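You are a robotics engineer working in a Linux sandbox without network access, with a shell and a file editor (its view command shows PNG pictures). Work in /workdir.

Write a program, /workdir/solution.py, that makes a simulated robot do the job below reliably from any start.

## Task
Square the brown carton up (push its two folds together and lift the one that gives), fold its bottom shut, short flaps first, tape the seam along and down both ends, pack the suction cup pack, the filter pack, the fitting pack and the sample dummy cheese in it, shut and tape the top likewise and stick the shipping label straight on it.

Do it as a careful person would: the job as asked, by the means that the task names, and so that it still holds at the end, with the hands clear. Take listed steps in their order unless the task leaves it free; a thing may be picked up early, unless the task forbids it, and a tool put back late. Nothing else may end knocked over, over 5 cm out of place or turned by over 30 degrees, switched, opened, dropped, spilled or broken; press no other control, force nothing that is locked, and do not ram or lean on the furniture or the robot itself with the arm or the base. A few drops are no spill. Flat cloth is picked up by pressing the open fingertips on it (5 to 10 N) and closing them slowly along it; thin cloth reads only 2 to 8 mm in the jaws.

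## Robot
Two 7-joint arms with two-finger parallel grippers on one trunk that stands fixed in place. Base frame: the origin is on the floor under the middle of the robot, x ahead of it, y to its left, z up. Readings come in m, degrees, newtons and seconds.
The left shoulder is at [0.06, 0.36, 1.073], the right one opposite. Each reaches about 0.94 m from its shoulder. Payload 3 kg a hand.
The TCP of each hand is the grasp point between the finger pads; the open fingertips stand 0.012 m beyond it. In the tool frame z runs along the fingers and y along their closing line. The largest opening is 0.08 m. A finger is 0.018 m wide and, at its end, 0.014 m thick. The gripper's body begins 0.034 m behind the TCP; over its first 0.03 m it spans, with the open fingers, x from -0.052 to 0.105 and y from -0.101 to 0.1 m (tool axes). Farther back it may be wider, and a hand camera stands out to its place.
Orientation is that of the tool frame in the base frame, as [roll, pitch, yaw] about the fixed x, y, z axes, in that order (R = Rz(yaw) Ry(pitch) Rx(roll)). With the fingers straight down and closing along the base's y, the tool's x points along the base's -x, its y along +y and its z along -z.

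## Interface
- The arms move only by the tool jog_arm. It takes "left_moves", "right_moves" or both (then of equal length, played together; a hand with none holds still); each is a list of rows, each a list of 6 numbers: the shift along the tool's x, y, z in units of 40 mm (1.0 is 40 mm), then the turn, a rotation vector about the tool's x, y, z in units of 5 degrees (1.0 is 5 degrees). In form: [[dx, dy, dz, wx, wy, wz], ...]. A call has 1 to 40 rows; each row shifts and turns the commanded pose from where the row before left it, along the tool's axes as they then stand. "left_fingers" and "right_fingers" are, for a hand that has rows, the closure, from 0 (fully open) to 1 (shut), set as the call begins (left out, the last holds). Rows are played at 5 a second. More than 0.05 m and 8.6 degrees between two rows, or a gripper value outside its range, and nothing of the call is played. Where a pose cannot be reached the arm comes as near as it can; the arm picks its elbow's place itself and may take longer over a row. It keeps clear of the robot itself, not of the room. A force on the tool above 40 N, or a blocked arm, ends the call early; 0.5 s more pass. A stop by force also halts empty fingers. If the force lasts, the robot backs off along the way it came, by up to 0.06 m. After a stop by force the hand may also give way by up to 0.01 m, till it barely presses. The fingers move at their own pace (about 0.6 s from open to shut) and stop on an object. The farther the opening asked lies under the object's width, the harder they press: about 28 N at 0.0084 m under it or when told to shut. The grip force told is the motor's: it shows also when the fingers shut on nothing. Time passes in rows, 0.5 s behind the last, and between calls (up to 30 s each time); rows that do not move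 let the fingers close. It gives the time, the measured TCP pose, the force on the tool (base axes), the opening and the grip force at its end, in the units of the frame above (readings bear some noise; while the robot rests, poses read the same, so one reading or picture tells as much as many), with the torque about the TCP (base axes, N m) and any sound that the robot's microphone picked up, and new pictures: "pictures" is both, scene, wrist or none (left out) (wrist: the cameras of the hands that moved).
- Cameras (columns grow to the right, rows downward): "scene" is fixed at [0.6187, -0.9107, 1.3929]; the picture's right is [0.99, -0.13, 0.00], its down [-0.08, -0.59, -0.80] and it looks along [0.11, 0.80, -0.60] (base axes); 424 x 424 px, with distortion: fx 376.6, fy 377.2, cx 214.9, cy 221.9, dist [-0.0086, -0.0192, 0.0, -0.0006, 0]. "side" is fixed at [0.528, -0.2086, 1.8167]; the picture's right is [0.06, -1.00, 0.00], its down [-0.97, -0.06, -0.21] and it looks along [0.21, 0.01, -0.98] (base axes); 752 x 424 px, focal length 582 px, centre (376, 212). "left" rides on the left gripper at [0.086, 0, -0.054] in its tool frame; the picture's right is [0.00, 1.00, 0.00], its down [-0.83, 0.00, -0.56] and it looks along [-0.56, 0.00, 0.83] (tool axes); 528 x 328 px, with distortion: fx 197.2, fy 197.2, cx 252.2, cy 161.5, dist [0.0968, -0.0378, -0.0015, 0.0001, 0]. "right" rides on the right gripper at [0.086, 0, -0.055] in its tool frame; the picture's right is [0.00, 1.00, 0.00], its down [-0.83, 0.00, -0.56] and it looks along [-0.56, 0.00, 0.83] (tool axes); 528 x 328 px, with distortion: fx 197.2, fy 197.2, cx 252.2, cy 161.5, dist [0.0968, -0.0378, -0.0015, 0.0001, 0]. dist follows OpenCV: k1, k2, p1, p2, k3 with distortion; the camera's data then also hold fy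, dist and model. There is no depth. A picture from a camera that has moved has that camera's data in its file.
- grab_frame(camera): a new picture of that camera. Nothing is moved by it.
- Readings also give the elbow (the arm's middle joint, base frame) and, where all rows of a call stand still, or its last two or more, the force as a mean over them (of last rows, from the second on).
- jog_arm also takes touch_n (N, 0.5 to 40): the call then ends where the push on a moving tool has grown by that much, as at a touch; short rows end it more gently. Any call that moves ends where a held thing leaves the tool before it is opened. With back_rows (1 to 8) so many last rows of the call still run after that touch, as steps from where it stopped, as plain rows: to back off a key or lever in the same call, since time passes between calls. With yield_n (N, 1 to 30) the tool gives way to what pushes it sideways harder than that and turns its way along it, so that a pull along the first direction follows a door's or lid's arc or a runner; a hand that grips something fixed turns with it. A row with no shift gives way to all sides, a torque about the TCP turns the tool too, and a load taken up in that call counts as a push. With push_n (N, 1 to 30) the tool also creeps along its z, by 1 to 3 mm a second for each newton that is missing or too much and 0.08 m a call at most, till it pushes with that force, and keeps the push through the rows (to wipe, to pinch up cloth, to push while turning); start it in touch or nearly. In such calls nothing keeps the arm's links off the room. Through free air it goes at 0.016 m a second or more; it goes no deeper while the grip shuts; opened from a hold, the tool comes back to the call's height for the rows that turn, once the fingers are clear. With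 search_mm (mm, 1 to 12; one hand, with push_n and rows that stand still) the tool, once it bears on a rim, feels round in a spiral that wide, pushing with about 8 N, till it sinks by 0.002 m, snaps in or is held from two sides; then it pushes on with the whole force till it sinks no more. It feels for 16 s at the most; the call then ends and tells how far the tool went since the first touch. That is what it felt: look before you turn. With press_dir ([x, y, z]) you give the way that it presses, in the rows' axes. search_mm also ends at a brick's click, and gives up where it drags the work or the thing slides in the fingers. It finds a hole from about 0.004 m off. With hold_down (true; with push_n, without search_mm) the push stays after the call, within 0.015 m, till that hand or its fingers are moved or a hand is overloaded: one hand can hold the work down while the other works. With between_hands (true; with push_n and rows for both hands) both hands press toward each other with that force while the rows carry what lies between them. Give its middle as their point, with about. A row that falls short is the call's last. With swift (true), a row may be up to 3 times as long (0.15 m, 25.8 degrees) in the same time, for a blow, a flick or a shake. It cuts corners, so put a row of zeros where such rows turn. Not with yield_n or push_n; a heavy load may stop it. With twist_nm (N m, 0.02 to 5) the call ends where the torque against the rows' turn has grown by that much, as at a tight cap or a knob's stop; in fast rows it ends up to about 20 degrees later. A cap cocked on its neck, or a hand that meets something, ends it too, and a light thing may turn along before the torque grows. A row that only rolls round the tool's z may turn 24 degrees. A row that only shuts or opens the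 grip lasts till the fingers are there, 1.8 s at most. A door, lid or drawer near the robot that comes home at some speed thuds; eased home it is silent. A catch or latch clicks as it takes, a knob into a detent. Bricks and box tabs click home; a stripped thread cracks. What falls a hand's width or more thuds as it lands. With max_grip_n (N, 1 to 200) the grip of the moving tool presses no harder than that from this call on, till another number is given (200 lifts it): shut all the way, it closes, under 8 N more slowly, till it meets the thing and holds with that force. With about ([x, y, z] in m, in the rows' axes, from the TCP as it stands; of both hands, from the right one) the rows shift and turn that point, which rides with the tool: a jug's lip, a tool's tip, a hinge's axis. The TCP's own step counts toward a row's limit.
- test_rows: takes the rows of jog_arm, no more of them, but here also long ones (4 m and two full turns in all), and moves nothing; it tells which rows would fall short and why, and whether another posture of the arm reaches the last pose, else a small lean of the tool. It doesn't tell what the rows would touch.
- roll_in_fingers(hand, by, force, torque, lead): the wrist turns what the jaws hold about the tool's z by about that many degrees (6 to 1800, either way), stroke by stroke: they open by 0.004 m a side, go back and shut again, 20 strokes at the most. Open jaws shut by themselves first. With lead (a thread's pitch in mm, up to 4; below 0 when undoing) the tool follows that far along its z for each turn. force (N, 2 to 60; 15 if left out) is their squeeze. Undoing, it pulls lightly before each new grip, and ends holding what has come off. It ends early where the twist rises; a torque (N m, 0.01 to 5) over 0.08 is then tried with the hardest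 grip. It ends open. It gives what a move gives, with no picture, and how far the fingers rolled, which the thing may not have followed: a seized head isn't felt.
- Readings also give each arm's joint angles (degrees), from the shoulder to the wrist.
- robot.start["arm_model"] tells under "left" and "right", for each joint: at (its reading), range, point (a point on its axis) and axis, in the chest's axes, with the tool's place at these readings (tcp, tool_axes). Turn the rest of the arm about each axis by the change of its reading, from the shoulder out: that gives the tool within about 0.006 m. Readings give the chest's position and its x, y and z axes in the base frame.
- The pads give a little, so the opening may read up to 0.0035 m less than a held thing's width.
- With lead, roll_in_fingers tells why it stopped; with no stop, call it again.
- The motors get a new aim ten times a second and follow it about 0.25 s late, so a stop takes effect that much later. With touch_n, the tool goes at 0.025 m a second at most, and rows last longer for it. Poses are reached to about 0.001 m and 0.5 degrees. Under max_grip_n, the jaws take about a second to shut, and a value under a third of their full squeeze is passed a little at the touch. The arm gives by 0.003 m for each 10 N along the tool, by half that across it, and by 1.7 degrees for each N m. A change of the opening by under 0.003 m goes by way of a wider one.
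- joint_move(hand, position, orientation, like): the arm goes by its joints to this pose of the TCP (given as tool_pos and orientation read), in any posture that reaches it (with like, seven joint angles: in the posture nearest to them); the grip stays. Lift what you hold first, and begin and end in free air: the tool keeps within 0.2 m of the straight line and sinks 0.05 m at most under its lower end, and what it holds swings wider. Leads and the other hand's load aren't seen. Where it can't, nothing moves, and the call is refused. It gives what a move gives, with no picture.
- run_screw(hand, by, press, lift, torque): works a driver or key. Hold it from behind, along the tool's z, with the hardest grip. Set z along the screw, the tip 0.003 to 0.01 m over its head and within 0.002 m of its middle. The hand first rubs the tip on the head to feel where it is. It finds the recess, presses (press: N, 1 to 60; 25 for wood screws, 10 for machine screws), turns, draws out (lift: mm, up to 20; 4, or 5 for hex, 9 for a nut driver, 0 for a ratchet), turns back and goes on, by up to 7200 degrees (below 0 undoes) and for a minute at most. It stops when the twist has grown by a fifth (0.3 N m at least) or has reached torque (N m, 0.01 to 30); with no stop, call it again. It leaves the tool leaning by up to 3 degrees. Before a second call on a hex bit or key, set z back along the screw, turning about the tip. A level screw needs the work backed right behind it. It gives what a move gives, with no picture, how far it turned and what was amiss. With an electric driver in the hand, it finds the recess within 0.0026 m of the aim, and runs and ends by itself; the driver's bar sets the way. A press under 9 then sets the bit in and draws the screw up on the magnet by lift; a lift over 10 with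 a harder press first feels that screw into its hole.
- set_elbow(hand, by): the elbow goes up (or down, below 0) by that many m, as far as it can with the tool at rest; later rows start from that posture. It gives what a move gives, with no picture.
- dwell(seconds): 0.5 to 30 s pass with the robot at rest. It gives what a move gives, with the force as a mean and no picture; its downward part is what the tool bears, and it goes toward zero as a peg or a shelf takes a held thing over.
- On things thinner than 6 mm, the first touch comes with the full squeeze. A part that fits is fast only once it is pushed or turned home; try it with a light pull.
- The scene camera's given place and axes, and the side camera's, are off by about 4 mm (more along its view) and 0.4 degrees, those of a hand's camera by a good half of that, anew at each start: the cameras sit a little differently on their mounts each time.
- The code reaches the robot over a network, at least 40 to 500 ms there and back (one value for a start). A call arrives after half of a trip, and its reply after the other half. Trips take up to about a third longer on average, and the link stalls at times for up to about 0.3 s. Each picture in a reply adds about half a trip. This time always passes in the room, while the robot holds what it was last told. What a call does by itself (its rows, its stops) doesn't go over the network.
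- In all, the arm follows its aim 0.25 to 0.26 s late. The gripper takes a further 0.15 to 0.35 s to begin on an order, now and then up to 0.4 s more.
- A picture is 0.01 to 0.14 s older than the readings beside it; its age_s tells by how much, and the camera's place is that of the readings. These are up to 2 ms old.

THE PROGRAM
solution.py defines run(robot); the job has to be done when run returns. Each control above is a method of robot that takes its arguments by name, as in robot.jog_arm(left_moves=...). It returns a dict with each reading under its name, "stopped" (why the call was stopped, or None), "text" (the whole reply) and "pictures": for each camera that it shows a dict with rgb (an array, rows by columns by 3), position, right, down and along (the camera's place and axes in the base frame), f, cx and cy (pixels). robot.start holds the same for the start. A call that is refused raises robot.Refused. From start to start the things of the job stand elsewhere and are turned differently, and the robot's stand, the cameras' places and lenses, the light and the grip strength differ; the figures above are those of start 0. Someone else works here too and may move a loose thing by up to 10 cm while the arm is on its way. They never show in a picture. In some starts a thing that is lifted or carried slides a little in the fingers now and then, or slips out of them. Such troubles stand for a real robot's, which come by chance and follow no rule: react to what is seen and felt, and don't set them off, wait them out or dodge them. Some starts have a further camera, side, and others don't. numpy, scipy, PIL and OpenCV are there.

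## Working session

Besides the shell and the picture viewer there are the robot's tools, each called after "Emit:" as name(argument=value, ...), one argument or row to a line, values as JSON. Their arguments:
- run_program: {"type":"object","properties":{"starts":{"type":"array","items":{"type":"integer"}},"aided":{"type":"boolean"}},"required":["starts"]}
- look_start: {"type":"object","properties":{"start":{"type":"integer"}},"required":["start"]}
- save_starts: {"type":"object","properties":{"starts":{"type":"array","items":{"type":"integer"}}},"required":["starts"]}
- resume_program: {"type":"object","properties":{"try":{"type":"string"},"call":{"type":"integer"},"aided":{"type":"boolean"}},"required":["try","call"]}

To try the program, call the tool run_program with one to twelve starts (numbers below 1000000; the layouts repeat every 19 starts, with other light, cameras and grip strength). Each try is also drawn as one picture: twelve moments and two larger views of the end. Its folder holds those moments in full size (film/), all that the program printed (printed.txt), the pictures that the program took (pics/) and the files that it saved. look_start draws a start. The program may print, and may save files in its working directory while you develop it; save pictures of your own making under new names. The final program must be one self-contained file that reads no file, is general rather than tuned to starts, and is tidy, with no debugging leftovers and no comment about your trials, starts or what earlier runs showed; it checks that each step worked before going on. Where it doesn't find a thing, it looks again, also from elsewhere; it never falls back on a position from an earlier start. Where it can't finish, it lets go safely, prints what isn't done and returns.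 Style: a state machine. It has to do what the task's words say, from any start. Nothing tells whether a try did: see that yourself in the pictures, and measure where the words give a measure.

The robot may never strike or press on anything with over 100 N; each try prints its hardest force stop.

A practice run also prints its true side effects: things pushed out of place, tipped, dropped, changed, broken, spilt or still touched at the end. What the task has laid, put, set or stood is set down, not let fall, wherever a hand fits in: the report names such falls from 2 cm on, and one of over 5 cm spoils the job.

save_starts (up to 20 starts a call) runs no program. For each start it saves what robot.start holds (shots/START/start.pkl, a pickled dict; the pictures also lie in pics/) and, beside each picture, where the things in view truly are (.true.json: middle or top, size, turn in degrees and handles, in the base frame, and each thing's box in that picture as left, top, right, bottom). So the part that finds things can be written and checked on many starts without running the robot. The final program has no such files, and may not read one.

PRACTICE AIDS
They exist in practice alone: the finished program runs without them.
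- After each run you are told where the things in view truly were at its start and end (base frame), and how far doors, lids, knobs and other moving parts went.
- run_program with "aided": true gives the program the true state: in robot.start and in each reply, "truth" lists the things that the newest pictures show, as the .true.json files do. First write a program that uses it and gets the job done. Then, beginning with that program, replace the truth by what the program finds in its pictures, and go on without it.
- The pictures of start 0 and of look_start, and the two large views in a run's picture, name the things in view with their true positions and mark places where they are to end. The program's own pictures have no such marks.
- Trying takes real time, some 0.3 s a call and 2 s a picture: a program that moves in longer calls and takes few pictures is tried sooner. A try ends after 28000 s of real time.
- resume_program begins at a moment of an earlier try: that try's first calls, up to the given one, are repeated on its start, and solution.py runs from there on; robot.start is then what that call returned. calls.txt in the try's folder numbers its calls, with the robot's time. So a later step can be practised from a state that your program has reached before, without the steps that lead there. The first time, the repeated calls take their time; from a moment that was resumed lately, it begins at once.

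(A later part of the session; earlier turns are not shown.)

```bash
cd /workdir && cat src/p6_job.py
```

```text
# ---------------------------------------------------------------- poses at the carton and with the tape gun
# A standing carton is a Place at the height of its long flaps' hinges, heading along its seam.

def resting(hand, beside=-0.2):
    """Where an idle hand waits while the other one works at y = beside."""
    out = max(0.18 if hand == "left" else 0.6, SIDE[hand] * beside + 0.38)
    return pointing(np.array([0.66, SIDE[hand] * out, 1.07]), X, 105)


def on_flap(hinge, inward, fold, r, way, dip, face=1):
    """Fingertips on a flap's outer (1) or inner (-1) face, r from its hinge, when it is folded in by fold."""
    normal = face * (Z * sin(fold) - inward * cos(fold))
    pose = pointing(hinge + r * (inward * sin(fold) + Z * cos(fold)), way, dip)
    return pose.shifted(normal * (0.002 + 0.009 * abs(normal @ pose.R[:, 0])))


def on_long_flap(box, hand, a, fold, r, dip, face=1):
    inward = -SIDE[hand] * box.across
    return on_flap(box.at(a, SIDE[hand] * 0.076), inward, fold, r, inward, dip, face)


def long_flap_way(box, hand):
    """The poses in which a hand folds its long flap in from outside."""
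    stages = [(-66, 0.056, 48), (-40, 0.056, 44), (-20, 0.056, 40), (0, 0.056, 38), (20, 0.053, 38),
              (40, 0.052, 38), (60, 0.05, 38), (75, 0.05, 38), (90, 0.05, 38)]
    return [on_long_flap(box, hand, 0.02 if hand == "left" else 0.04, *stage) for stage in stages]


def on_short_flap(box, hand, fold, r):
    """The left hand works on the near short flap and the right one on the far one."""
    inward, dip = SIDE[hand] * box.along, 45 if hand == "left" else 90
    return on_flap(box.at(-SIDE[hand] * 0.103, 0, -0.004), inward, fold, r, box.along, dip)


def on_wall(box, hand, half, dip, roll=0.0):
    """Open fingertips on the middle of a long wall, the carton being rolled about the line between the hands."""
    middle, inward = box.at(0, 0, -0.047), -SIDE[hand] * box.across
    pose = pointing(middle - inward * (half + 0.009 * abs(sin(dip))), inward, dip)
    return pose.turned(rot(box.across, roll), middle)


def on_label(label, hand, a, h):
    """Fingertips over a label on the shut carton; the left hand leans to get that far."""
    pose = pointing(label.at(a, 0, h), -label.along, 75)
    return pose if hand == "right" else pose.turned(rot(label.along, -25), pose.tip).up(0.005)


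def on_handle(middle, to_head, side, tilt):
    """The hand on the gun's handle, coming from that side of the gun and tilted toward its head."""
    return Pose(middle + 0.026 * to_head, frame(to_head * sin(tilt) - side * cos(tilt), -to_head))


def on_lying_gun(gun, tilt=22):
    return on_handle(gun.at(0, 0, 0.029), gun.along, Z, tilt)


def on_gun(roller, way, lean, tilt, length):
    """The hand that holds the gun's roller at this place, the gun leaning ahead in the way it is drawn."""
    to_head, to_roll = -Z * cos(lean) - way * sin(lean), Z * sin(lean) - way * cos(lean)
    return on_handle(roller - length * to_head + 0.033 * to_roll, to_head, np.cross(to_head, to_roll), tilt)


# ---------------------------------------------------------------- the job

class Job:
    """The state machine. Each state does one step, checks it and returns the next state."""

    TABLE_GUESS = 0.74
    WIDTH, FLOOR = 0.153, 0.008
    GUN_WEIGHT = 4.0
    ROLLER_PUSH = 6.0
    TAPE_LEG = {False: 0.048, True: 0.043}
    RIM = {False: 0.172, True: 0.098}
    DAB_CLOSURE = {"left": 0.95, "right": 0.6}
    # After a setback in a state: the state to go on with, how often, and the hands that let go for it.
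    RETRIES = {"survey": ("survey", 1, HANDS), "clear_room": ("clear_room", 6, HANDS),
               "lay_straight": ("lay_straight", 3, HANDS), "square_up": ("lay_straight", 3, HANDS),
               "true_up": ("true_up", 3, HANDS), "spread_flaps": ("see_again", 3, HANDS),
               "fold_short_flaps": ("see_again", 3, HANDS), "fold_left_flap": ("see_again", 3, HANDS),
               "fold_right_flap": ("fold_right_flap", 3, ["right"]), "hold_flaps": ("see_again", 3, HANDS),
               "take_gun": ("take_gun", 5, ["right"]), "aim_gun": ("return_gun", 3, []),
               "tape_far_half": ("shift_hold", 2, []), "shift_hold": ("tape_near_half", 2, []),
               "tape_near_half": ("cut_tape", 2, []), "cut_tape": ("cut_tape", 4, []),
               "return_gun": ("return_gun", 4, []), "check_tape": ("see_again", 2, HANDS),
               "turn_over": ("see_again", 2, HANDS), "pack": ("check_packed", 8, HANDS),
               "check_packed": ("check_packed", 2, HANDS), "take_label": ("take_label", 3, HANDS),
               "lay_label": ("take_label", 2, HANDS), "pin_label": ("press_label", 1, HANDS),
               "press_label": ("press_label", 1, HANDS), "taping": ("return_gun", 3, ["left"]),
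               "fetch_gun": ("fetch_gun", 3, HANDS)}
    TAPING = ("tape_far_half", "shift_hold", "tape_near_half", "cut_tape")

    def __init__(self, robot):
        self.robot, self.arms = robot, Arms(robot)
        self.table, self.mount, self.wood = self.TABLE_GUESS, {}, {}
        self.cruise = 1.08
        self.site = self.spot = self.sheet_spot = self.lying = None
        self.box, self.skew, self.flaps, self.upright = None, 0.0, "up", False
        self.gun_home, self.gun_tilt, self.gun_length, self.roller_height = None, 0.0, 0.0, 0.0
        self.load, self.labeller, self.dragged, self.packed = None, None, None, []
        self.tries, self.setbacks = Counter(), Counter()
        self.undone = dict.fromkeys(["square the carton up", "shut and tape its bottom",
                                     *("pack the " + item.name for item in ITEMS),
                                     "shut and tape its top", "stick the label on"])

    def run(self):
        state = self.survey
        while state:
            self.tries[state.__name__] += 1
            try:
                state = state()
            except Exception as setback:
                print(f"{state.__name__}: {setback}")
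                state = self.recover(state.__name__)
        print("Not done: " + "; ".join(self.undone) if self.undone else "The job is done.")

    def done(self, step):
        self.undone.pop(step, None)

    # ------------------------------------------------------------ after a setback

    def recover(self, name):
        """Frees the hands and gives the state to go on with, or None to give up."""
        if name in self.TAPING and not (self.holds("right") and self.setbacks[name] < self.RETRIES[name][1]):
            name = "taping"
        self.setbacks[name] += 1
        following, limit, hands = self.RETRIES.get(name, (None, 0, HANDS))
        go_on = self.setbacks[name] <= limit
        if not go_on and name in ("take_gun", "return_gun", "fetch_gun") and self.flaps == "taped":
            following, hands, go_on = "check_tape", HANDS, True
        for hand in reversed(hands if go_on else HANDS):
            for step in (self.put_back, self.open_and_rise, self.stand_by):
                try:
                    self.arms.true_up(hand)
                    step(hand)
                except (Setback, self.robot.Refused) as setback:
                    print(f"while letting go: {setback}")
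        if "left" in hands and self.flaps == "shut":
            self.flaps = "ajar"
        return getattr(self, following) if go_on else None

    def holds(self, hand):
        return bool(self.load) and self.load.hand == hand and self.arms.width(hand) > 0.6 * self.load.width

    def put_back(self, hand):
        """Sets down what the hand still holds: where it came from or, if it is the carton, straight below."""
        arms, pose = self.arms, self.arms.aim[hand]
        if self.holds(hand) and self.load.pose is None:
            arms.go(hand, pose.up(-0.05), touch_n=2.5, step=0.004)
        elif self.holds(hand):
            if norm((pose.p - self.load.pose.p)[:2]) > 0.02:
                arms.go(hand, arms.within_reach(hand, pose.up(0.1)))
                self.travel(**{hand: self.load.pose.up(0.04)})
            self.set_down(self.load)
        if self.load and self.load.hand == hand:
            self.load = None

    def open_and_rise(self, hand):
        arms, pose = self.arms, self.arms.aim[hand]
        arms.grip(hand, max(1 - (arms.width(hand) + 0.02) / OPENING, 0), max_grip_n=200)
        if pose.p[2] < self.cruise:
            arms.go(hand, arms.within_reach(hand, pose.shifted(0.015 * Z - 0.04 * pose.R[:, 2])), step=0.015)

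    def see_again(self):
        """Looks for the carton anew and takes the work on its flaps up where it broke off."""
        self.see_box()
        return {"ajar": self.fold_right_flap, "taped": self.turn_over}.get(self.flaps, self.spread_flaps)

    # ------------------------------------------------------------ moving about and looking

    def travel(self, lf=None, rf=None, **goals):
        """Takes hands up, across above everything on the table and down to these poses."""
        arms, ways = self.arms, {}
        for hand, goal in goals.items():
            over = [pose.at_height(max(pose.p[2], self.cruise)) for pose in (arms.aim[hand], goal)]
            ways[hand] = [arms.within_reach(hand, pose) for pose in over] + [goal]
        arms.move(**ways, lf=lf, rf=rf, step=0.046, turn=8.1)
        arms.true_up(*goals)

    def stand_by(self, *hands, beside=-0.2):
        """Takes idle hands aside, well clear of work at y = beside, and out of a wound posture."""
        arms, goals = self.arms, {}
        for hand in hands:
            here, rest = arms.aim[hand].p, resting(hand, beside)
            if here[2] < rest.p[2] - 0.01 or SIDE[hand] * (rest.p[1] - here[1]) > 0.02:
                goals[hand] = rest
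        stuck = False
        try:
            if goals:
                self.travel(**goals)
        except Setback:
            stuck = True
            if any(arms.pose(hand).p[2] < self.cruise - 0.02 for hand in goals):
                raise
        for hand in hands:
            if arms.wound(hand) or stuck and hand in goals:
                arms.swing_to(hand, resting(hand, beside))

    def reach_in(self, force=6, **goals):
        """The last bit of an approach, which nothing may stop."""
        stopped = self.arms.move(**goals, touch_n=force, step=0.005)
        if stopped and max(norm(self.arms.pose(hand).p - goal.p) for hand, goal in goals.items()) > 0.004:
            raise Setback("a hand met something on its way in")

    def look(self, hand):
        """A picture from a hand's camera. The first one, with the fingers open, also calibrates it."""
        picture, tool = self.robot.grab_frame(camera=hand)["pictures"][hand], self.arms.pose(hand)
        if hand not in self.mount:
            self.mount[hand] = Shot(picture, tool).find_mount(Shot(self.robot.start["pictures"][hand], tool))
            self.wood[hand] = Shot(picture, tool).wood(self.table)
        return Shot(picture, tool, self.mount[hand]).balance(self.wood[hand])

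    def look_from(self, hand, x, y, z=1.07, way=X):
        pose = self.arms.within_reach(hand, pointing(np.array([x, y, z]), way, 105))
        self.travel(**{hand: pose, hand[0] + "f": 0})
        return self.look(hand)

    def search(self, name, find, views, shots=()):
        """What find sees in these pictures, or else from one of these views (hand, x, y)."""
        found = find(shots) if shots else None
        for hand, x, y in views:
            if found is None:
                self.stand_by(OTHER[hand], beside=y)
                found = find([self.look_from(hand, x, y)])
        if found is None:
            raise Setback(f"the {name} is not to be seen")
        return found

    def on_table(self, x, y):
        return np.array([x, y, self.table])

    def see_item(self, item, shots=()):
        return self.search(item.name, lambda s: item.find(s, self.on_table(0.72, 0.05), (0.22, 0.33)),
                           [("left", 0.66, 0.16), ("left", 0.74, 0.05), ("right", 0.7, -0.1), ("left", 0.6, 0.28),
                            ("right", 0.66, -0.35)], shots)

    def see_sheet(self, shots=()):
        return self.search("flat carton", lambda s: FLAT_CARTON.find(s, self.on_table(0.72, -0.3), (0.16, 0.2)),
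                           [("right", 0.66, -0.28), ("right", 0.72, -0.36), ("right", 0.6, -0.2)], shots)

    def see_gun(self):
        """The tape gun, if it lies ready to be taken; else None. The left hand may be holding flaps."""
        views = [(*self.site.gun.at(0.05)[:2], self.table + 0.24), (0.66, -0.6), (0.72, -0.52), (0.68, -0.72)]
        for view in views:
            gun = find_gun([self.look_from("right", *view)], self.on_table(0.78, -0.58), (0.22, 0.28))
            if gun:
                return gun if self.lies_ready(gun) else None
        return None

    def lies_ready(self, gun, spare=0.0):
        room = min(self.box.p[1] - max(gun.p[1], gun.at(0.128)[1]) - 0.19, gun.p[0] - 0.56,
                   self.arms.slack("right", on_lying_gun(gun).up(0.11)))
        return room > spare and abs(wrap(gun.yaw)) < 50 - 400 * spare

    def see_fallen_gun(self):
        """Looks behind and beside the carton for the gun, and gives its pose."""
        y, shots = self.box.p[1], []
        for view in ((0.78, y + 0.02), (0.8, y - 0.1, 1.07, Y), (0.78, y - 0.12), (0.62, y - 0.2), (0.68, -0.58)):
            shots.append(self.look_from("right", *view))
            for solid in [Solid(self.box, (0.112, 0.082), self.box.p[2] + 0.006), *self.site.loose()]:
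                shots[-1].hide(solid.corners(self.table))
        pose = GunModel().find(shots, self.on_table(0.76, -0.42), (0.26, 0.42))
        if pose is None:
            raise Setback("the tape gun is not to be seen")
        return pose

    def see_label(self, shots=()):
        return self.search("label", lambda s: LABEL.find(s, self.on_table(0.88, 0.05), (0.13, 0.25)),
                           [("left", 0.74, 0.1), ("right", 0.74, -0.1), ("left", 0.74, 0.22)], shots)

    def locate_box(self, shot):
        """Takes the standing carton's place from this picture, looking farther afield if it isn't plain nearby."""
        for reach, least in ((0.03 if self.flaps == "up" else 0.018, 0.46), (0.11, 0.35)):
            box, skew = find_box(shot, self.box, self.skew, self.flaps, reach)
            if box.score > least:
                self.box, self.skew = box, skew
                return True
        return False

    def see_box(self, way=X):
        """Looks down at the standing carton and gives the picture."""
        self.stand_by("left", beside=self.box.p[1])
        for aside, above in ((0.0, 0.17), (-0.05, 0.22)):
            shot = self.look_from("right", *self.box.at(0, aside, above), way)
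            if self.locate_box(shot):
                return shot
        raise Setback("the carton is not to be seen")

    # ------------------------------------------------------------ making room

    def survey(self):
        arms = self.arms
        arms.move(**{hand: arms.aim[hand].at_height(self.cruise) for hand in HANDS}, lf=0, rf=0)
< truncated lines 295-836 >
...t.p)
            return self.take_gun if self.flaps == "taped" else self.fold_right_flap
        solids = site.loose() + [Solid(box, (0.11, 0.08), box.p[2] + 0.03)]
        goal = self.on_table(max(0.72, site.edge + 0.16), box.p[1] - 0.36)
        turn = face and norm(gun.at(0.09) - goal) < 0.17 and site.gun_turn(gun, face, goal, solids)
        if turn:
            return self.turn_gun(gun, *turn)
        push = site.gun_push(pose, gun, face, goal, solids)
        if push:
            return self.push_gun(*push, 10 if face else 6)
        if drawn_in:
            raise Setback("the right hand can't get at the fallen tape gun")
        return self.shift_box(self.spot.at(-0.06))

    def shift_box(self, spot):
        """Slides the carton between both hands, away from a gun behind it or back again."""
        half, goal = self.squeeze(45), Place(at_height(spot, self.box.p[2]), 0.0)
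        way = [(self.box, half), (goal, half), (goal, 0.1)]
        self.arms.move(*([on_wall(place, hand, span, 45) for place, span in way] for hand in HANDS), step=0.008)
        self.box = goal
        self.stand_by(*HANDS)
        return self.fetch_gun

    def push_gun(self, grip, way, force):
        """Presses on the gun's head and draws it along the way."""
        arms = self.arms
        self.travel(right=way[-1].up(0.09), rf=grip.closure)
        arms.go("right", [arms.within_reach("right", pose.up(0.09)) for pose in way[::-1]], step=0.02)
        if not arms.go("right", grip.pose.up(-0.025), touch_n=3, step=0.005):
            raise Setback("the tape gun's head is not to be felt")
        arms.press("right", force)
        way = [pose.at_height(arms.aim["right"].p[2]) for pose in way[1:]]
        arms.press("right", force, to=way, step=0.001 * force)
        arms.go("right", arms.within_reach("right", arms.aim["right"].up(0.09)), step=0.02)
        return self.fetch_gun

    def turn_gun(self, gun, grip, goal, end):
        """Lets the gun hang from a light pinch, turns it and lays it down over its head, with its hub up."""
        arms = self.arms
        self.travel(right=arms.within_reach("right", grip.pose.up(0.09)), rf=grip.closure)
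        self.reach_in(right=grip.pose)
        self.load = grip._replace(pose=None)
        arms.go("right", [grip.pose] * 7, 1, max_grip_n=14)
        way = [Pose(gun.at(0.08, 0, 0.33), frame(-Z, grip.pose.R[:, 0])), Pose(goal.at(0.11, 0, 0.33), end.R)]
        arms.go("right", [arms.within_reach("right", pose) for pose in way], step=0.02, turn=6)
        if not arms.go("right", arms.aim["right"].up(-0.08), touch_n=2, step=0.004):
            raise Setback("the tape gun doesn't hang from the fingers")
        arc = [arms.aim["right"].shifted(-0.28 * (sin(k) * goal.along + (1 - cos(k)) * Z)) for k in (10, 20, 30)]
        arms.press("right", 2, to=arc, step=0.008)
        arms.go("right", [arc[-1].shifted(-0.06 * (goal.along + Z)), end.up(0.03)], step=0.012)
        arms.go("right", end.up(-0.004), touch_n=6, step=0.004)
        arms.grip("right", grip.closure, max_grip_n=200)
        self.load = None
        arms.go("right", arms.aim["right"].up(0.1), step=0.025)
        return self.fetch_gun

    def check_tape(self):
        """Looks at the seam from above and at both ends."""
        arms = self.arms
        contrasts = list(tape_contrast(self.see_box(), self.box, [(a, 0.002) for a in np.linspace(-0.095, 0.095, 11)]))
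        for end in (-1, 1):
            view = pointing(self.box.at(0.095 * end, 0, 0.04), -end * self.box.along, 90)
            arms.go("right", [arms.within_reach("right", view.up(0.04)), view])
            contrasts += list(tape_contrast(self.look("right"), self.box, [(0.108 * end, -h) for h in (0.009, 0.028)]))
            arms.go("right", arms.within_reach("right", view.up(0.06)))
        if min(contrasts) < 0.2:
            self.flaps = "ajar"
            raise Setback("tape is missing from the seam or from an end")
        self.done("shut and tape its top" if self.upright else "shut and tape its bottom")
        return self.take_label if self.upright else self.turn_over

    def squeeze(self, dip):
        """Brings both hands against the carton's long walls, and gives half the span at which they hold it."""
        arms, box = self.arms, self.box
        self.travel(**{hand: on_wall(box, hand, 0.097, dip) for hand in HANDS}, lf=0, rf=0)
        if not arms.move(*(on_wall(box, hand, 0.07, dip) for hand in HANDS), touch_n=5, step=0.004):
            raise Setback("the carton is not between the hands")
        spans = [SIDE[hand] * (arms.pose(hand).p - on_wall(box, hand, 0, dip).p) @ box.across for hand in HANDS]
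        if abs(np.mean(spans) - 0.079) > 0.005:
            raise Setback("the hands are not on the carton's walls")
        return np.mean(spans) - 0.0025

    def turn_over(self):
        """Lifts the carton between both hands, turns it end over end and sets it on its taped bottom."""
        arms, box = self.arms, self.box

        def both(half, dip, roll=0.0, lift=0.0, homeward=0.0):
            place = Place(box.p + homeward * at_height(self.spot.p - box.p, 0), (1 - homeward) * box.yaw)
            return [on_wall(place, hand, half, dip, roll).up(lift) for hand in HANDS]

        half, drop = self.squeeze(40), self.RIM[False] - self.RIM[True] - 0.004
        way = [both(half, 40)] * 2 + [both(half, 40 - 40 * f, 0, 0.1 * f) for f in np.linspace(0.1, 1, 10)]
        way += [both(half, 0, roll, 0.1, roll / 180) for roll in range(15, 181, 15)]
        way += [both(half, -32 * f, 180, 0.1 - (0.085 + drop) * f, 1) for f in np.linspace(0.1, 1, 10)]
        arms.move(*zip(*way), step=0.02, turn=6)
        if (arms.force("left") - arms.force("right")) @ box.across < 2.5:
            raise Setback("the carton has slipped from between the hands")
        arms.move(*both(half, -32, 180, -drop - 0.012, 1), touch_n=2, step=0.003)
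        self.flaps, self.skew, self.upright = "up", 0.0, True
        arms.move(*([arms.aim[hand].shifted(SIDE[hand] * d * Y) for d in (0.02, 0.04)] for hand in HANDS))
        self.cruise = self.table + 0.24
        self.box = Place(self.spot.at(0, 0, self.RIM[True]), 0.0)
        self.stand_by(*HANDS)
        return self.see_again

    # ------------------------------------------------------------ packing

    def berth(self, item):
        """Where an item is to stand in the carton: on the floor, else on the pile that it fills best or the lowest."""
        floor, options = self.table + self.FLOOR, []
        for end in (1, -1):
            place = Place(self.box.at(end * 0.037), self.box.yaw + 90 * (1 - end))
            rim = footprint(place, *item.spans) + item.aside * place.along
            under = [solid for solid in self.packed if solid.place.outside(rim, solid.half).min() < -0.002]
            base, cost = max(under, key=lambda solid: solid.top, default=None), 0
            if base:
                spare = self.box.p[2] - 0.0155 - base.top - item.size[2]
                cost = (spare if spare > 0 else 1 - spare) + 0.5 * (base.place.outside(place.p, base.half) > 0)
            options.append((cost, Place(at_height(place.p, base.top if base else floor), place.yaw)))
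        return min(options, key=lambda option: option[0])[1]

    def pack(self):
        """Brings the next item within the right hand's reach or, once it is, sets it into the carton."""
        arms, site, box = self.arms, self.site, self.box
        if not site.items:
            return self.fold_short_flaps
        if self.tries["pack"] > 30:
            raise Setback("packing makes no headway")
        item, solids = next(iter(site.items)), site.open_box(box)
        grip = site.packing_grip(item, box)
        if grip is None:
            move = site.carry(item, box, solids, solids, True) or site.slide(item, solids, solids)
            if move is None:
                site.items[item] = self.see_item(item)
                raise Setback(f"no hand can get at the {item.name}")
            self.shift_item(item, *move, solids)
            return self.pack
        grip = self.hover(item, grip)
        if grip is None:
            return self.pack
        self.pick(grip)
        berth = self.berth(item)
        pose = pointing(berth.at(0, 0, item.size[2] - item.depth), berth.along, 90)
        self.travel(right=pose.at_height(box.p[2] + 0.125))
        self.check_grip()
        arms.go("right", pose.at_height(box.p[2] + 0.085))
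        stacked = berth.p[2] > self.table + 0.02
        arms.go("right", pose.up(-0.003), touch_n=16 if stacked else 24, step=0.005)
        if arms.pose("right").p[2] - pose.p[2] > (0.012 if stacked else 0.032):
            raise Setback(f"the {item.name} doesn't go down into the carton")
        arms.grip("right", 1 - (grip.width + 0.012) / OPENING)
        self.load = None
        arms.go("right", pose.at_height(box.p[2] + 0.1), step=0.025)
        return self.check_packed

    def check_packed(self):
        """Looks whether the item whose turn it is lies in the carton, and notes the room that it takes there."""
        item = next(iter(self.site.items))
        berth = self.berth(item)
        shot = self.see_box(berth.along)
        floor = at_height(self.box.p, self.table + self.FLOOR)
        place = item.find([shot], at_height(floor, berth.p[2]), (0.085, 0.06)) or item.find([shot], floor, (0.085, 0.06))
        if place or item.glimpsed(shot, level_grid(floor + 0.04 * Z, (0.095, 0.065), 0.003)):
            place = place or berth
            self.packed.append(Solid(place, item.half, place.p[2] + item.size[2]))
            del self.site.items[item]
            self.done("pack the " + item.name)
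        return self.pack

    # ------------------------------------------------------------ the label

    def take_label(self):
        arms, site = self.arms, self.site
        hand, moved = site.label_plan(self.box, 0.018 if self.tries["take_label"] == 1 else 0.004)
        if norm(moved.p - self.box.p) > 0.01:
            self.push_aside(moved)
            return self.take_label
        old = site.label
        self.stand_by(OTHER[hand], beside=old.p[1])
        site.label = self.see_label([self.look_from(hand, old.p[0] - 0.06, old.p[1], self.table + 0.22)])
        if norm(site.label.p - old.p) > 0.02 and self.tries["take_label"] < 8:
            return self.take_label
        grip, way = site.label_grip(hand), site.label.along
        self.travel(**{hand: grip.shifted(-0.035 * way), hand[0] + "f": 0.5})
        self.reach_in(**{hand: grip}, force=4)
        # The jaws tilt the stiff label, so they rise before they shut, lest they lever it against the feeder.
        arms.grip(hand, 0.875)
        arms.go(hand, grip.shifted(0.014 * Z + 0.003 * way), step=0.005)
        arms.grip(hand, 1)
        arms.go(hand, grip.shifted(0.07 * Z - 0.04 * way), step=0.006)
        self.labeller = hand
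        return self.lay_label

    def push_aside(self, goal):
        self.stand_by("left", beside=goal.p[1])
        self.travel(right=on_wall(self.box, "right", 0.095, 45), rf=0)
        self.arms.go("right", on_wall(goal, "right", 0.075, 45), step=0.008)
        self.arms.go("right", on_wall(goal, "right", 0.1, 45))
        self.box = goal
        self.see_box()

    def label_place(self):
        """Where the label belongs: on the right half of the top, lengthwise."""
        return Place(self.box.at(0, -0.03), self.box.yaw)

    def lay_label(self):
        """One hand lays the label's free end on the carton, and the other one's camera sees that it is straight."""
        arms, box, hand = self.arms, self.box, self.labeller
        presser, label = OTHER[hand], self.label_place()
        view, goal = on_label(label, presser, 0.07, 0.065), label.at(0.031)
        lay = Pose(label.at(-0.052, 0, 0.036), frame(box.along - Z, SIDE[hand] * box.across))
        self.stand_by(presser, beside=box.p[1])
        self.travel(**{hand: lay.up(0.03)})
        arms.go(hand, lay, step=0.008)
        self.travel(**{presser: arms.within_reach(presser, view), presser[0] + "f": 0})
        for _ in range(3):
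            end = LABEL_END.find([self.look(presser)], goal, (0.009, 0.04))
            if end is None:
                shot = self.look_from(presser, *self.site.label.at(-0.08)[:2], self.table + 0.24)
                if LABEL.find([shot], self.site.label.p, (0.03, 0.03)):
                    raise Setback("the label has stayed on its feeder")
                self.travel(**{presser: arms.within_reach(presser, view)})
            if end is None or abs(end.yaw - box.yaw) < 3.5 and norm(end.p - goal) < 0.007:
                break
            better = lay.turned(rot(Z, box.yaw - end.yaw), end.p).shifted(goal - end.p)
            arms.go(hand, [lay.up(0.025), better.up(0.025), better], step=0.008, turn=4)
            lay = better
        return self.pin_label

    def pin_label(self):
        """The free hand presses the label's end on, and the other one lets go."""
        arms, box, hand, label = self.arms, self.box, self.labeller, self.label_place()
        presser, lay = OTHER[hand], arms.aim[hand]
        arms.go(presser, on_label(label, presser, 0.042, 0.025), self.DAB_CLOSURE[presser], step=0.015)
        if not arms.go(presser, on_label(label, presser, 0.042, -0.01), touch_n=6, step=0.004):
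            raise Setback("the carton's top is not to be felt")
        arms.press(presser, 8, rows=5, hold_down=True)
        arms.grip(hand, 0.85)
        arms.go(hand, lay.shifted(-0.04 * box.along), step=0.005)
        arms.go(hand, lay.shifted(-0.05 * box.along + 0.03 * Z + 0.25 * SIDE[hand] * box.across))
        self.stand_by(hand, beside=box.p[1])
        arms.true_up(presser)
        arms.go(presser, arms.aim[presser].up(0.04), step=0.015)
        return self.press_label

    def press_label(self):
        """Looks where the label has come to lie and presses it on along its length."""
        arms, hand = self.arms, OTHER[self.labeller]
        label = STUCK_LABEL.find([self.see_box()], self.box.p, (0.08, 0.06)) or self.label_place()
        self.stand_by(self.labeller, beside=self.box.p[1])
        self.travel(**{hand: on_label(label, hand, 0.042, 0.035), hand[0] + "f": self.DAB_CLOSURE[hand]})
        for a in (0.042, 0, -0.04):
            arms.go(hand, on_label(label, hand, a, 0.014), step=0.015)
            if not arms.go(hand, on_label(label, hand, a, -0.012), touch_n=8, step=0.003):
                raise Setback("the label is not to be felt")
            arms.go(hand, arms.aim[hand].up(0.025), step=0.012)
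        return self.check_label

    def check_label(self):
        label = STUCK_LABEL.find([self.see_box()], self.box.p, (0.08, 0.06))
        self.stand_by(*HANDS, beside=self.box.p[1])
        if not label or abs(label.yaw - self.box.yaw) > 6:
            raise Setback("the label is not to be seen straight on the carton")
        self.done("stick the label on")
        return None


def run(robot):
    Job(robot).run()
```

```bash
cd /workdir && cat src/p5_plan.py
```

```text
# ---------------------------------------------------------------- planning room for the work

class Solid(NamedTuple):
    """An upright block that stands for something which the hands must keep off."""
    place: Place
    half: tuple
    top: float

    def gap(self, points):
        beside, above = self.place.outside(points, self.half), np.asarray(points)[..., 2] - self.top
        return np.hypot(np.maximum(beside, 0), np.maximum(above, 0)) + np.minimum(np.maximum(beside, above), 0)

    def corners(self, floor):
        spans = [(-half, half) for half in self.half]
        return [at_height(self.place.at(a, b), z) for a, b, z in product(*spans, (floor, self.top))]


def block(place, a, b, top):
    """A solid that spans the ranges a and b in the axes of place."""
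    return Solid(Place(place.at(np.mean(a), np.mean(b)), place.yaw), (np.ptp(a) / 2, np.ptp(b) / 2), top)


def footprint(place, a, b, pitch=0.01):
    """Points that cover the ranges a and b in the axes of place."""
    along, across = (np.linspace(*r, int(np.ceil(np.ptp(r) / pitch)) + 1) for r in (a, b))
    return (place.p + along[:, None, None] * place.along + across[None, :, None] * place.across).reshape(-1, 3)


def hand_points(pose, opening):
    """Points on the fingers, the gripper's body, its camera and the wrist."""
    finger = ((0.0, TIP), (0.014, TIP), (0.016, -0.01), (0.033, -0.034))
    points = [(x, s * (opening / 2 + y), z) for x in (-0.009, 0.009) for s in (1, -1) for y, z in finger]
    points += [(x, y, z) for x in (-0.032, 0.032) for y in np.linspace(-0.101, 0.101, 9) for z in (-0.034, -0.09)]
    points += [(x, y, z) for x in (-0.052, 0.06, 0.085, 0.105) for y in (-0.024, 0.024) for z in (-0.035, -0.07)]
    points += [(0.05 * cos(k), 0.05 * sin(k), z) for k in range(0, 360, 60) for z in (-0.13, -0.19)]
    return pose.p[..., None, :] + np.array(points) @ np.swapaxes(pose.R, -1, -2)


class Grip(NamedTuple):
    """A way to hold an item: pinched at this width or, with no width, pressed on from above to be slid."""
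    hand: str
    pose: Pose
    width: float

    @property
    def opening(self):
        return min(self.width + 0.022, OPENING) if self.width else 0.004

    @property
    def closure(self):
        return 1 - self.opening / OPENING

    def moved(self, old, new):
        """The same grip on the item when it lies at new instead of old."""
        return self._replace(pose=self.pose.turned(rot(Z, wrap(new.yaw - old.yaw, 180)), old.p).shifted(new.p - old.p))


class Site:
    """What is known of the table: its outline, what stands on it and where there is room."""

    MIDDLE, HALF, PITCH = (0.8, -0.25), (0.4, 0.8), 0.005
    SHEET = ((-0.18, 0.18), (-0.124, 0.124))

    def __init__(self, arms, table, shots, items, carton, gun, label):
        self.arms, self.table = arms, table
        self.items, self.carton, self.gun, self.label = items, carton, gun, label
        self.grid = level_grid((*self.MIDDLE, table), self.HALF, self.PITCH)
        wood = (np.max([s.sample(s.map("wood"), self.grid) for s in shots], axis=0) > 0.4).astype(np.uint8)
        wood = cv2.morphologyEx(wood, cv2.MORPH_OPEN, np.ones((3, 3), np.uint8))
        _, labels, stats, _ = cv2.connectedComponentsWithStats(wood)
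        top = np.zeros_like(wood)
        outline = cv2.convexHull(cv2.findNonZero((labels == 1 + stats[1:, cv2.CC_STAT_AREA].argmax()).astype(np.uint8)))
        cv2.fillConvexPoly(top, outline, 1)
        self.inset = self._distance(top)
        middle = np.abs(self.grid[:, 0, 1] + 0.2) < 0.15
        self.edge = float(np.median(self.grid[0, top[middle].argmax(axis=1), 0]))
        strange = (wood == 0) & (self.grid[..., 0] > self.edge + 0.25)
        for solid in self.fixed() + self.loose():
            strange &= solid.place.outside(self.grid, solid.half) > 0.035
        strange = cv2.morphologyEx(strange.astype(np.uint8), cv2.MORPH_OPEN, np.ones((7, 7), np.uint8))
        self.from_strange = self._distance(1 - strange) - self._distance(strange)

    def _distance(self, mask):
        return self.PITCH * cv2.distanceTransform(mask.astype(np.uint8), cv2.DIST_L2, 5)

    def _lookup(self, image, points):
        cell = np.round((np.asarray(points)[..., :2] - self.grid[0, 0, :2]) / self.PITCH).astype(int)
        return image[np.clip(cell[..., 1], 0, image.shape[0] - 1), np.clip(cell[..., 0], 0, image.shape[1] - 1)]

    def fixed(self):
        """The label feeder and, unless it has fallen somewhere, the tape gun."""
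        parts = [(self.label, (-0.036, 0.088), (-0.062, 0.062), 0.077), (self.label, (-0.058, 0), (-0.039, 0.039), 0.077),
                 (self.gun, (-0.062, 0.08), (-0.013, 0.013), 0.045), (self.gun, (0.078, 0.178), (-0.028, 0.082), 0.06),
                 (self.gun, (0.17, 0.25), (-0.048, 0.02), 0.06)]
        return [block(place, a, b, self.table + height) for place, a, b, height in parts if place]

    def loose(self, but=None):
        return [Solid(place, item.half, self.table + item.size[2]) for item, place in self.items.items() if item != but]

    def supposing(self, items):
        """The same site with just these items on it."""
        other = copy(self)
        other.items = items
        return other

    def shut_in(self, item, box):
        """Whether no hand could pinch this item beside the open carton when its turn comes."""
        left = {other: place for other, place in self.items.items() if ITEMS.index(other) >= ITEMS.index(item)}
        return not self.supposing(left).pinches(item, self.open_box(box))

    def open_box(self, box):
        """The upright carton with its long flaps spread."""
        return [block(box, (-0.11, 0.11), (-0.146, 0.146), self.table + 0.145),
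                block(box, (-0.11, 0.11), (-0.08, 0.08), self.table + 0.175)]

    def sheet(self):
        return [block(self.carton, *self.SHEET, self.table + 0.013)]

    def gap(self, points, solids):
        """How far these points are from the solids and from whatever else stands at the back of the table."""
        points = np.asarray(points)
        strange = self._lookup(self.from_strange, points) + 0.4 * np.maximum(points[..., 2] - self.table - 0.03, 0)
        return np.min([strange] + [solid.gap(points) for solid in solids], axis=0)

    def crowding(self, points, margin):
        return float(np.sum(np.maximum(margin - self.gap(points, self.fixed()), 0) ** 2)) * 1e4

    def room(self, hand, poses, opening, solids):
        """The hand's clearance in each of these poses; below 0 also where the arm can't reach it from above."""
        reached = np.minimum(self.arms.slack(hand, poses), self.arms.slack(hand, poses.up(0.09))) > 0
        reached &= self.arms.roll_margin(hand, poses) > 14
        points = hand_points(Pose(poses.p[reached], poses.R[reached]), opening)
        gaps = np.minimum(self.gap(points, self.fixed() + solids), 4 * (points[..., 2] - self.table - 0.002))
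        room = np.full(len(reached), -1.0)
        room[reached] = gaps.min(axis=-1, initial=1.0) - 0.005
        return room

    def work_spot(self):
        """Where the carton is to stand, its seam pointing at the robot."""
        def cost(box):
            points = np.vstack([footprint(box, (-0.11, 0.11), (-0.15, 0.15)),
                                footprint(box, (-0.12, 0.08), (0.15, 0.2)),
                                footprint(box, (-0.11, 0.11), (-0.2, -0.15)),
                                footprint(box, (0.11, 0.17), (-0.06, 0.08))]) + 0.03 * Z
            return self.crowding(points, 0.015) + 400 * (2 * (box.p[0] - 0.695) ** 2 + (box.p[1] + 0.21) ** 2)
        near = max(0.68, self.edge + 0.1)
        return min((Place(np.array([x, y, self.table]), 0.0) for x in near + np.arange(0, 0.031, 0.005)
                    for y in np.arange(-0.25, -0.169, 0.005)), key=cost)

    def squaring_spot(self):
        """Where the flat carton is to lie so that each hand can get at one of its folds."""
        def cost(sheet):
            points = np.vstack([footprint(sheet, *self.SHEET),
                                footprint(sheet, (-0.23, -0.18), (-0.1, 0.1)) + 0.045 * Z,
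                                footprint(sheet, (-0.31, -0.23), (-0.025, 0.025)) + 0.045 * Z,
                                footprint(sheet, (0.18, 0.225), (-0.05, 0.05)),
                                footprint(sheet, (0.18, 0.275), (-0.1, 0.1)) + 0.035 * Z])
            slack = self.arms.slack("left", pointing(sheet.at(-0.175), sheet.along, 90))
            return (self.crowding(points, 0.012) + 1e5 * max(0.012 - slack, 0) ** 2
                    + 200 * (2 * (sheet.p[0] - 0.66) ** 2 + (sheet.p[1] + 0.28) ** 2))
        near = max(0.635, self.edge + 0.055)
        return min((Place(np.array([x, y, self.table]), -90.0) for x in near + np.arange(0, 0.061, 0.01)
                    for y in np.arange(-0.36, -0.199, 0.01)), key=cost)

    def slide_route(self, goal):
        """Places through which the flat carton slides to goal without brushing anything."""
        def route(aside, turned):
            via = Place((self.carton.p + goal.p) / 2 + aside, self.carton.yaw + turned * (goal.yaw - self.carton.yaw))
            return [Place(a.p + f * (b.p - a.p), a.yaw + f * (b.yaw - a.yaw))
                    for a, b in ((self.carton, via), (via, goal)) for f in np.linspace(0.2, 1, 5)]

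        def cost(places):
            length = sum(norm(b.p - a.p) for a, b in zip([self.carton] + places, places))
            over_edge = sum(max(self.edge + 0.05 - place.p[0], 0) for place in places)
            swept = sum(self.crowding(footprint(place, *self.SHEET, 0.015), 0.012) for place in places)
            return swept + 200 * over_edge + 10 * length + abs(places[4].yaw - (self.carton.yaw + goal.yaw) / 2) / 200
        shifts = np.arange(-0.06, 0.061, 0.03)
        return min((route(x * X + y * Y, turned) for x in shifts for y in shifts for turned in (0, 0.5, 1)), key=cost)

    def work_zone(self, box, sheet):
        """The part of the table that squaring, standing up and shutting the carton need."""
        tall = self.table + 1
        return [block(box, (-0.2, 0.2), (-0.2, 0.165), tall),
                block(sheet, (-0.195, 0.2), (-0.135, 0.135), tall),
                block(sheet, (-0.225, 0.0), (-0.065, 0.065), tall),
                block(sheet, (-0.2, 0.0), (-0.3, -0.1), tall)]

    def _ranked(self, options, solids):
        """The grips that fit out of these (cost, grip), best first."""
        ranked = []
        for hand, opening in sorted({(grip.hand, grip.opening) for _, grip in options}):
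            group = [(cost, grip) for cost, grip in options if (grip.hand, grip.opening) == (hand, opening)]
            poses = stack([grip.pose for _, grip in group])
            rooms, margins = self.room(hand, poses, opening, solids), self.arms.roll_margin(hand, poses)
            ranked += [(cost - 1500 * min(room, 0.012) - 0.05 * min(margin, 90), grip)
                       for (cost, grip), room, margin in zip(group, rooms, margins) if room > 0]
        return [grip for _, grip in sorted(ranked, key=lambda pair: pair[0])]

    def pinches(self, item, solids):
        """Ways for either hand to pinch an item where it lies."""
        place, options = self.items[item], []
        if item.on_end:
            return []
        for turn in range(0, 360, 20) if item.round else (0, 180) if item.size[0] > 0.065 else (0, 180, 90, 270):
            lengthwise = not item.round and turn % 180 == 90
            way = heading(place.yaw + turn)
            for lean in (0, 10, -10, 18, -18, -26, -34, -42):
                for depth in (0.02, 0.013):
                    for aside in (0,) if item.round or lengthwise else (0, 0.012, -0.012):
                        pose = pointing(place.at(0, 0, item.size[2] - depth) + aside * way, way, 90 - lean)
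                        cost = abs(lean) + 25 * lengthwise + 600 * abs(aside) - 800 * depth
                        options += [(cost, Grip(hand, pose, item.size[0 if lengthwise else 1])) for hand in HANDS]
        return self._ranked(options, self.loose(item) + solids)

    def presses(self, top, solids, hands=HANDS, leans=(12, 22, 32)):
        """Ways for these hands to set a corner of their fingertips on this point of a thing's top."""
        options = []
        for lean, toward in [(0, 0), *product(leans, range(0, 360, 30))]:
            for spin in range(0, 360, 30):
                R = rot(heading(toward), lean) @ frame(-Z, heading(spin))
                corner = np.array([*(-np.clip(10 * R[2, :2], -1, 1) * (0.009, 0.016)), TIP])
                options += [(lean, Grip(hand, Pose(top - R @ corner, R), 0.0)) for hand in hands]
        return self._ranked(options, solids)

    def _packing_poses(self, item, spots, yaws):
        """For each place of an item the upright poses that pinch it across, as packing needs them."""
        turns = np.arange(0, 360, 30) if item.round else np.array([0, 180])
        ways = np.radians(np.asarray(yaws, float)[:, None] + turns)
        ways = np.stack([np.cos(ways), np.sin(ways), 0 * ways], axis=-1)
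        points = np.asarray(spots)[:, None] - item.aside * ways + (item.size[2] - item.depth + TIP) * Z
        R = np.stack([-ways, np.cross(Z, ways), 0 * ways - Z], axis=-1)
        return Pose(points.reshape(-1, 3), R.reshape(-1, 3, 3))

    def packing_grip(self, item, box):
        place = self.items[item]
        if item.on_end:
            return None
        options = [(0, Grip("right", Pose(p, R), item.size[1]))
                   for p, R in zip(*self._packing_poses(item, [place.p], [place.yaw]))]
        return next(iter(self._ranked(options, self.loose(item) + self.open_box(box))), None)

    def _free_places(self, item, keep_off, turns):
        """Middles and turns with which the item would lie on the table, clear of all else; and its room there."""
        place = self.items[item]
        spots = level_grid((0.72, 0.12, self.table), (0.18, 0.24), 0.012).reshape(-1, 3)
        spots = spots[self._lookup(self.inset, spots) > item.half[1]]
        found = []
        for turn in turns:
            rims = spots[:, None] + footprint(Place(0 * X, place.yaw + turn), *item.spans, 0.025)
            room = np.minimum(self.gap(rims, self.fixed() + self.loose(item)), self._lookup(self.inset, rims))
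            free = np.minimum(room - 0.014, np.min([solid.gap(rims) for solid in keep_off], axis=0)).min(axis=1) > 0
            found.append((spots[free], np.full(free.sum(), turn), room.min(axis=1)[free]))
        return [np.concatenate(part) for part in zip(*found)]

    def carry(self, item, box, keep_off, solids, to_pack):
        """A pinch and a new place for an item: near, and if need be or can be ready for packing."""
        place, others = self.items[item], self.loose(item)
        spots, turns, rooms = self._free_places(item, keep_off, range(-82, 83, 15))
        if not len(spots):
            return None
        poses = self._packing_poses(item, spots, place.yaw + turns)
        opening = Grip("right", None, item.size[1]).opening
        ready = np.minimum(self.room("right", poses, opening, others + self.open_box(box)) - 0.004,
                           self.arms.slack("right", poses.up(0.09)) - 0.006).reshape(len(spots), -1).max(axis=1)
        costs = (np.linalg.norm(spots - place.p, axis=1) + np.abs(turns) / 3000 - 4 * np.minimum(rooms, 0.04)
                 + np.where(ready > 0, -10 * np.minimum(ready, 0.015), 0.4 + 2 * np.maximum(0.08 - spots[:, 1], 0)))
        order = [i for i in np.argsort(costs) if ready[i] > 0 or not to_pack]
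        spins = Rotation.from_rotvec(np.radians(turns)[:, None] * Z).as_matrix()
        grips = self.pinches(item, solids)
        for part in (order[:300], order[300:2500]):
            for grip in [g for hand in HANDS for g in [g for g in grips if g.hand == hand][:24:4]] if part else []:
                ends = Pose(spots[part] + spins[part] @ (grip.pose.p - place.p), spins[part] @ grip.pose.R)
                fits = self.room(grip.hand, ends, grip.opening, others + solids) > 0
                if fits.any():
                    best = part[fits.argmax()]
                    return grip, Place(spots[best], place.yaw + turns[best])
        return None

    def low_way(self, item, grip, goal, solids):
        """Whether an item can be carried straight to goal, just above the other items."""
        old, others = self.items[item], self.loose(item) + solids
        turn = wrap(goal.yaw - old.yaw, 180)
        places = [Place(old.p + f * (goal.p - old.p), old.yaw + f * turn) for f in np.linspace(0, 1, 12)]
        poses = stack([grip.moved(old, place).pose.up(LIFT) for place in places])
        under = np.vstack([footprint(place, *item.spans) for place in places]) + LIFT * Z
        clear = self.gap(under, self.fixed() + others).min() > 0.008
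        return clear and self.room(grip.hand, poses, grip.opening, others).min() > 0

    def slide(self, item, keep_off, solids, anyhow=True):
        """A press and a new place for an item that no pinch can take away: one where a pinch can, or else roomier."""
        place, others = self.items[item], self.fixed() + self.loose(item) + keep_off
        rim = footprint(place, *item.spans, 0.012)
        least = min(self.gap(rim, others).min() - 0.002, 0.008)
        options = []
        for step in [length * heading(k) for length in (0.05, 0.08, 0.11, 0.14) for k in range(0, 360, 15)]:
            clear = all(self.gap(rim + f * step, others).min() > least for f in np.linspace(0.125, 1, 8))
            if clear and self._lookup(self.inset, rim + step).min() > 0.02:
                room = min(self.gap(rim + step + 0.05 * Z, others).min(), self.gap(rim + step, others).min() + 0.03)
                after = self.supposing({**self.items, item: Place(place.p + step, place.yaw)})
                freed = bool(after.pinches(item, solids))
                if freed or anyhow:
                    options.append((norm(place.p + step - (0.68, 0.1, self.table)) - 2 * min(room, 0.08) - freed, step))
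        grips = self.presses(place.at(0, 0, item.size[2]), self.loose(item) + solids)[:40]
        for _, step in sorted(options, key=lambda option: option[0]):
            for grip in grips:
                way = stack([grip.pose.shifted(f * step) for f in (0.33, 0.67, 1)])
                if self.room(grip.hand, way, grip.opening, self.loose(item) + solids).min() > 0:
                    return grip, Place(place.p + step, place.yaw)
        return None

    def gun_push(self, pose, gun, face, goal, solids):
        """A press on a fallen gun, and the hand's way that tips it off its edge or slides it into the open; or None."""
        def handy(spot):
            place = Place(spot - 0.09 * gun.along, gun.yaw)
            on_table = self._lookup(self.inset, [place.at(0.03), place.at(0.17)]).min() > 0.04
            return on_table and self.gun_turn(place, face or 1, goal, solids, 0.012)

        def room_to_fall(way):
            spot = at_height(pose.p + 0.1 * way, self.table)
            return min(self.gap(spot, solids), self._lookup(self.inset, spot), 0.05) - 0.05 * norm(spot - goal)

        spots = sorted(level_grid(goal, (0.12, 0.09), 0.03).reshape(-1, 3), key=lambda spot: norm(spot - goal))
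        step = next(filter(handy, spots), goal) - gun.at(0.09)
        slide = [f * step[1] * Y + max(3 * f - 2, 0) * step[0] * X for f in np.linspace(0, 1, 7)]
        tip = np.outer(np.linspace(0, 0.1, 7), max((-pose.R[:, 2], pose.R[:, 2]), key=room_to_fall))
        roll, roller = pose.p - 0.007 * abs(face) * pose.R[:, 1], pose.p + pose.R @ GunModel.ROLLER
        options = [(roll + 0.03 * Z, slide), (roller + 0.03 * Z, slide)]
        for top, shifts in options if face else [(roll + 0.054 * Z, tip), (roller + 0.012 * Z, slide)]:
            for grip in self.presses(top, solids, ["right"], (12, 22, 32, 44)):
                way = [grip.pose.shifted(shift) for shift in shifts]
                if self.room("right", stack(way), grip.opening, solids).min() > 0:
                    return grip, way
        return None

    def gun_turn(self, gun, face, goal, solids, spare=0.0):
        """A pinch at the end of a fallen gun's handle, the gun's place at goal with its hub up, and the hand there."""
        def pinch(place, tilt, camera):
            axes = frame(place.along * sin(tilt) - Z * cos(tilt), camera * place.along)
            return Pose(place.at(-0.041, 0, 0.024), axes)

        head = block(gun, (0.05, 0.25), (-0.085, 0.085), self.table + 0.06)
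        for yaw, camera, tilt in product((0, -25), (-face, face), (12, 26, 0, -15)):
            place = Place(goal - 0.09 * heading(yaw), yaw)
            start, end = pinch(gun, tilt, camera), pinch(place, 15, camera * face)
            room = self.room("right", stack([start]), 0.05, solids + [head]), self.room("right", stack([end]), 0.05, solids)
            if np.min(room) > spare and self.arms.slack("right", start) > spare:
                return Grip("right", start, 0.024), place, end
        return None

    def label_grip(self, hand):
        """The pose that pinches the label's overhanging edge from the front."""
        way = self.label.along
        return Pose(self.label.at(-0.054, 0, 0.084), frame(way * cos(38) - Z * sin(38), SIDE[hand] * self.label.across))

    def label_plan(self, box, spare):
        """The hand that fetches the label, and where the shut carton must stand so that both hands get at it."""
        for shift in np.arange(0, 0.34, 0.02):
            moved = Place(box.p + shift * Y, box.yaw)
            solid = block(moved, (-0.11, 0.11), (-0.08, 0.08), box.p[2] + 0.003)
            for hand in HANDS:
                pose, presser = self.label_grip(hand), OTHER[hand]
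                way = stack([pose, pose.shifted(-0.04 * self.label.along), pose.up(0.06)])
                if (self.arms.slack(hand, way).min() > 0.003 and solid.gap(hand_points(way, 0.04)).min() > 0.008
                        and self.arms.slack(presser, on_label(moved, presser, 0.042, 0.025)) > spare):
                    return hand, moved
        raise Setback("no hand can get at the label")
```

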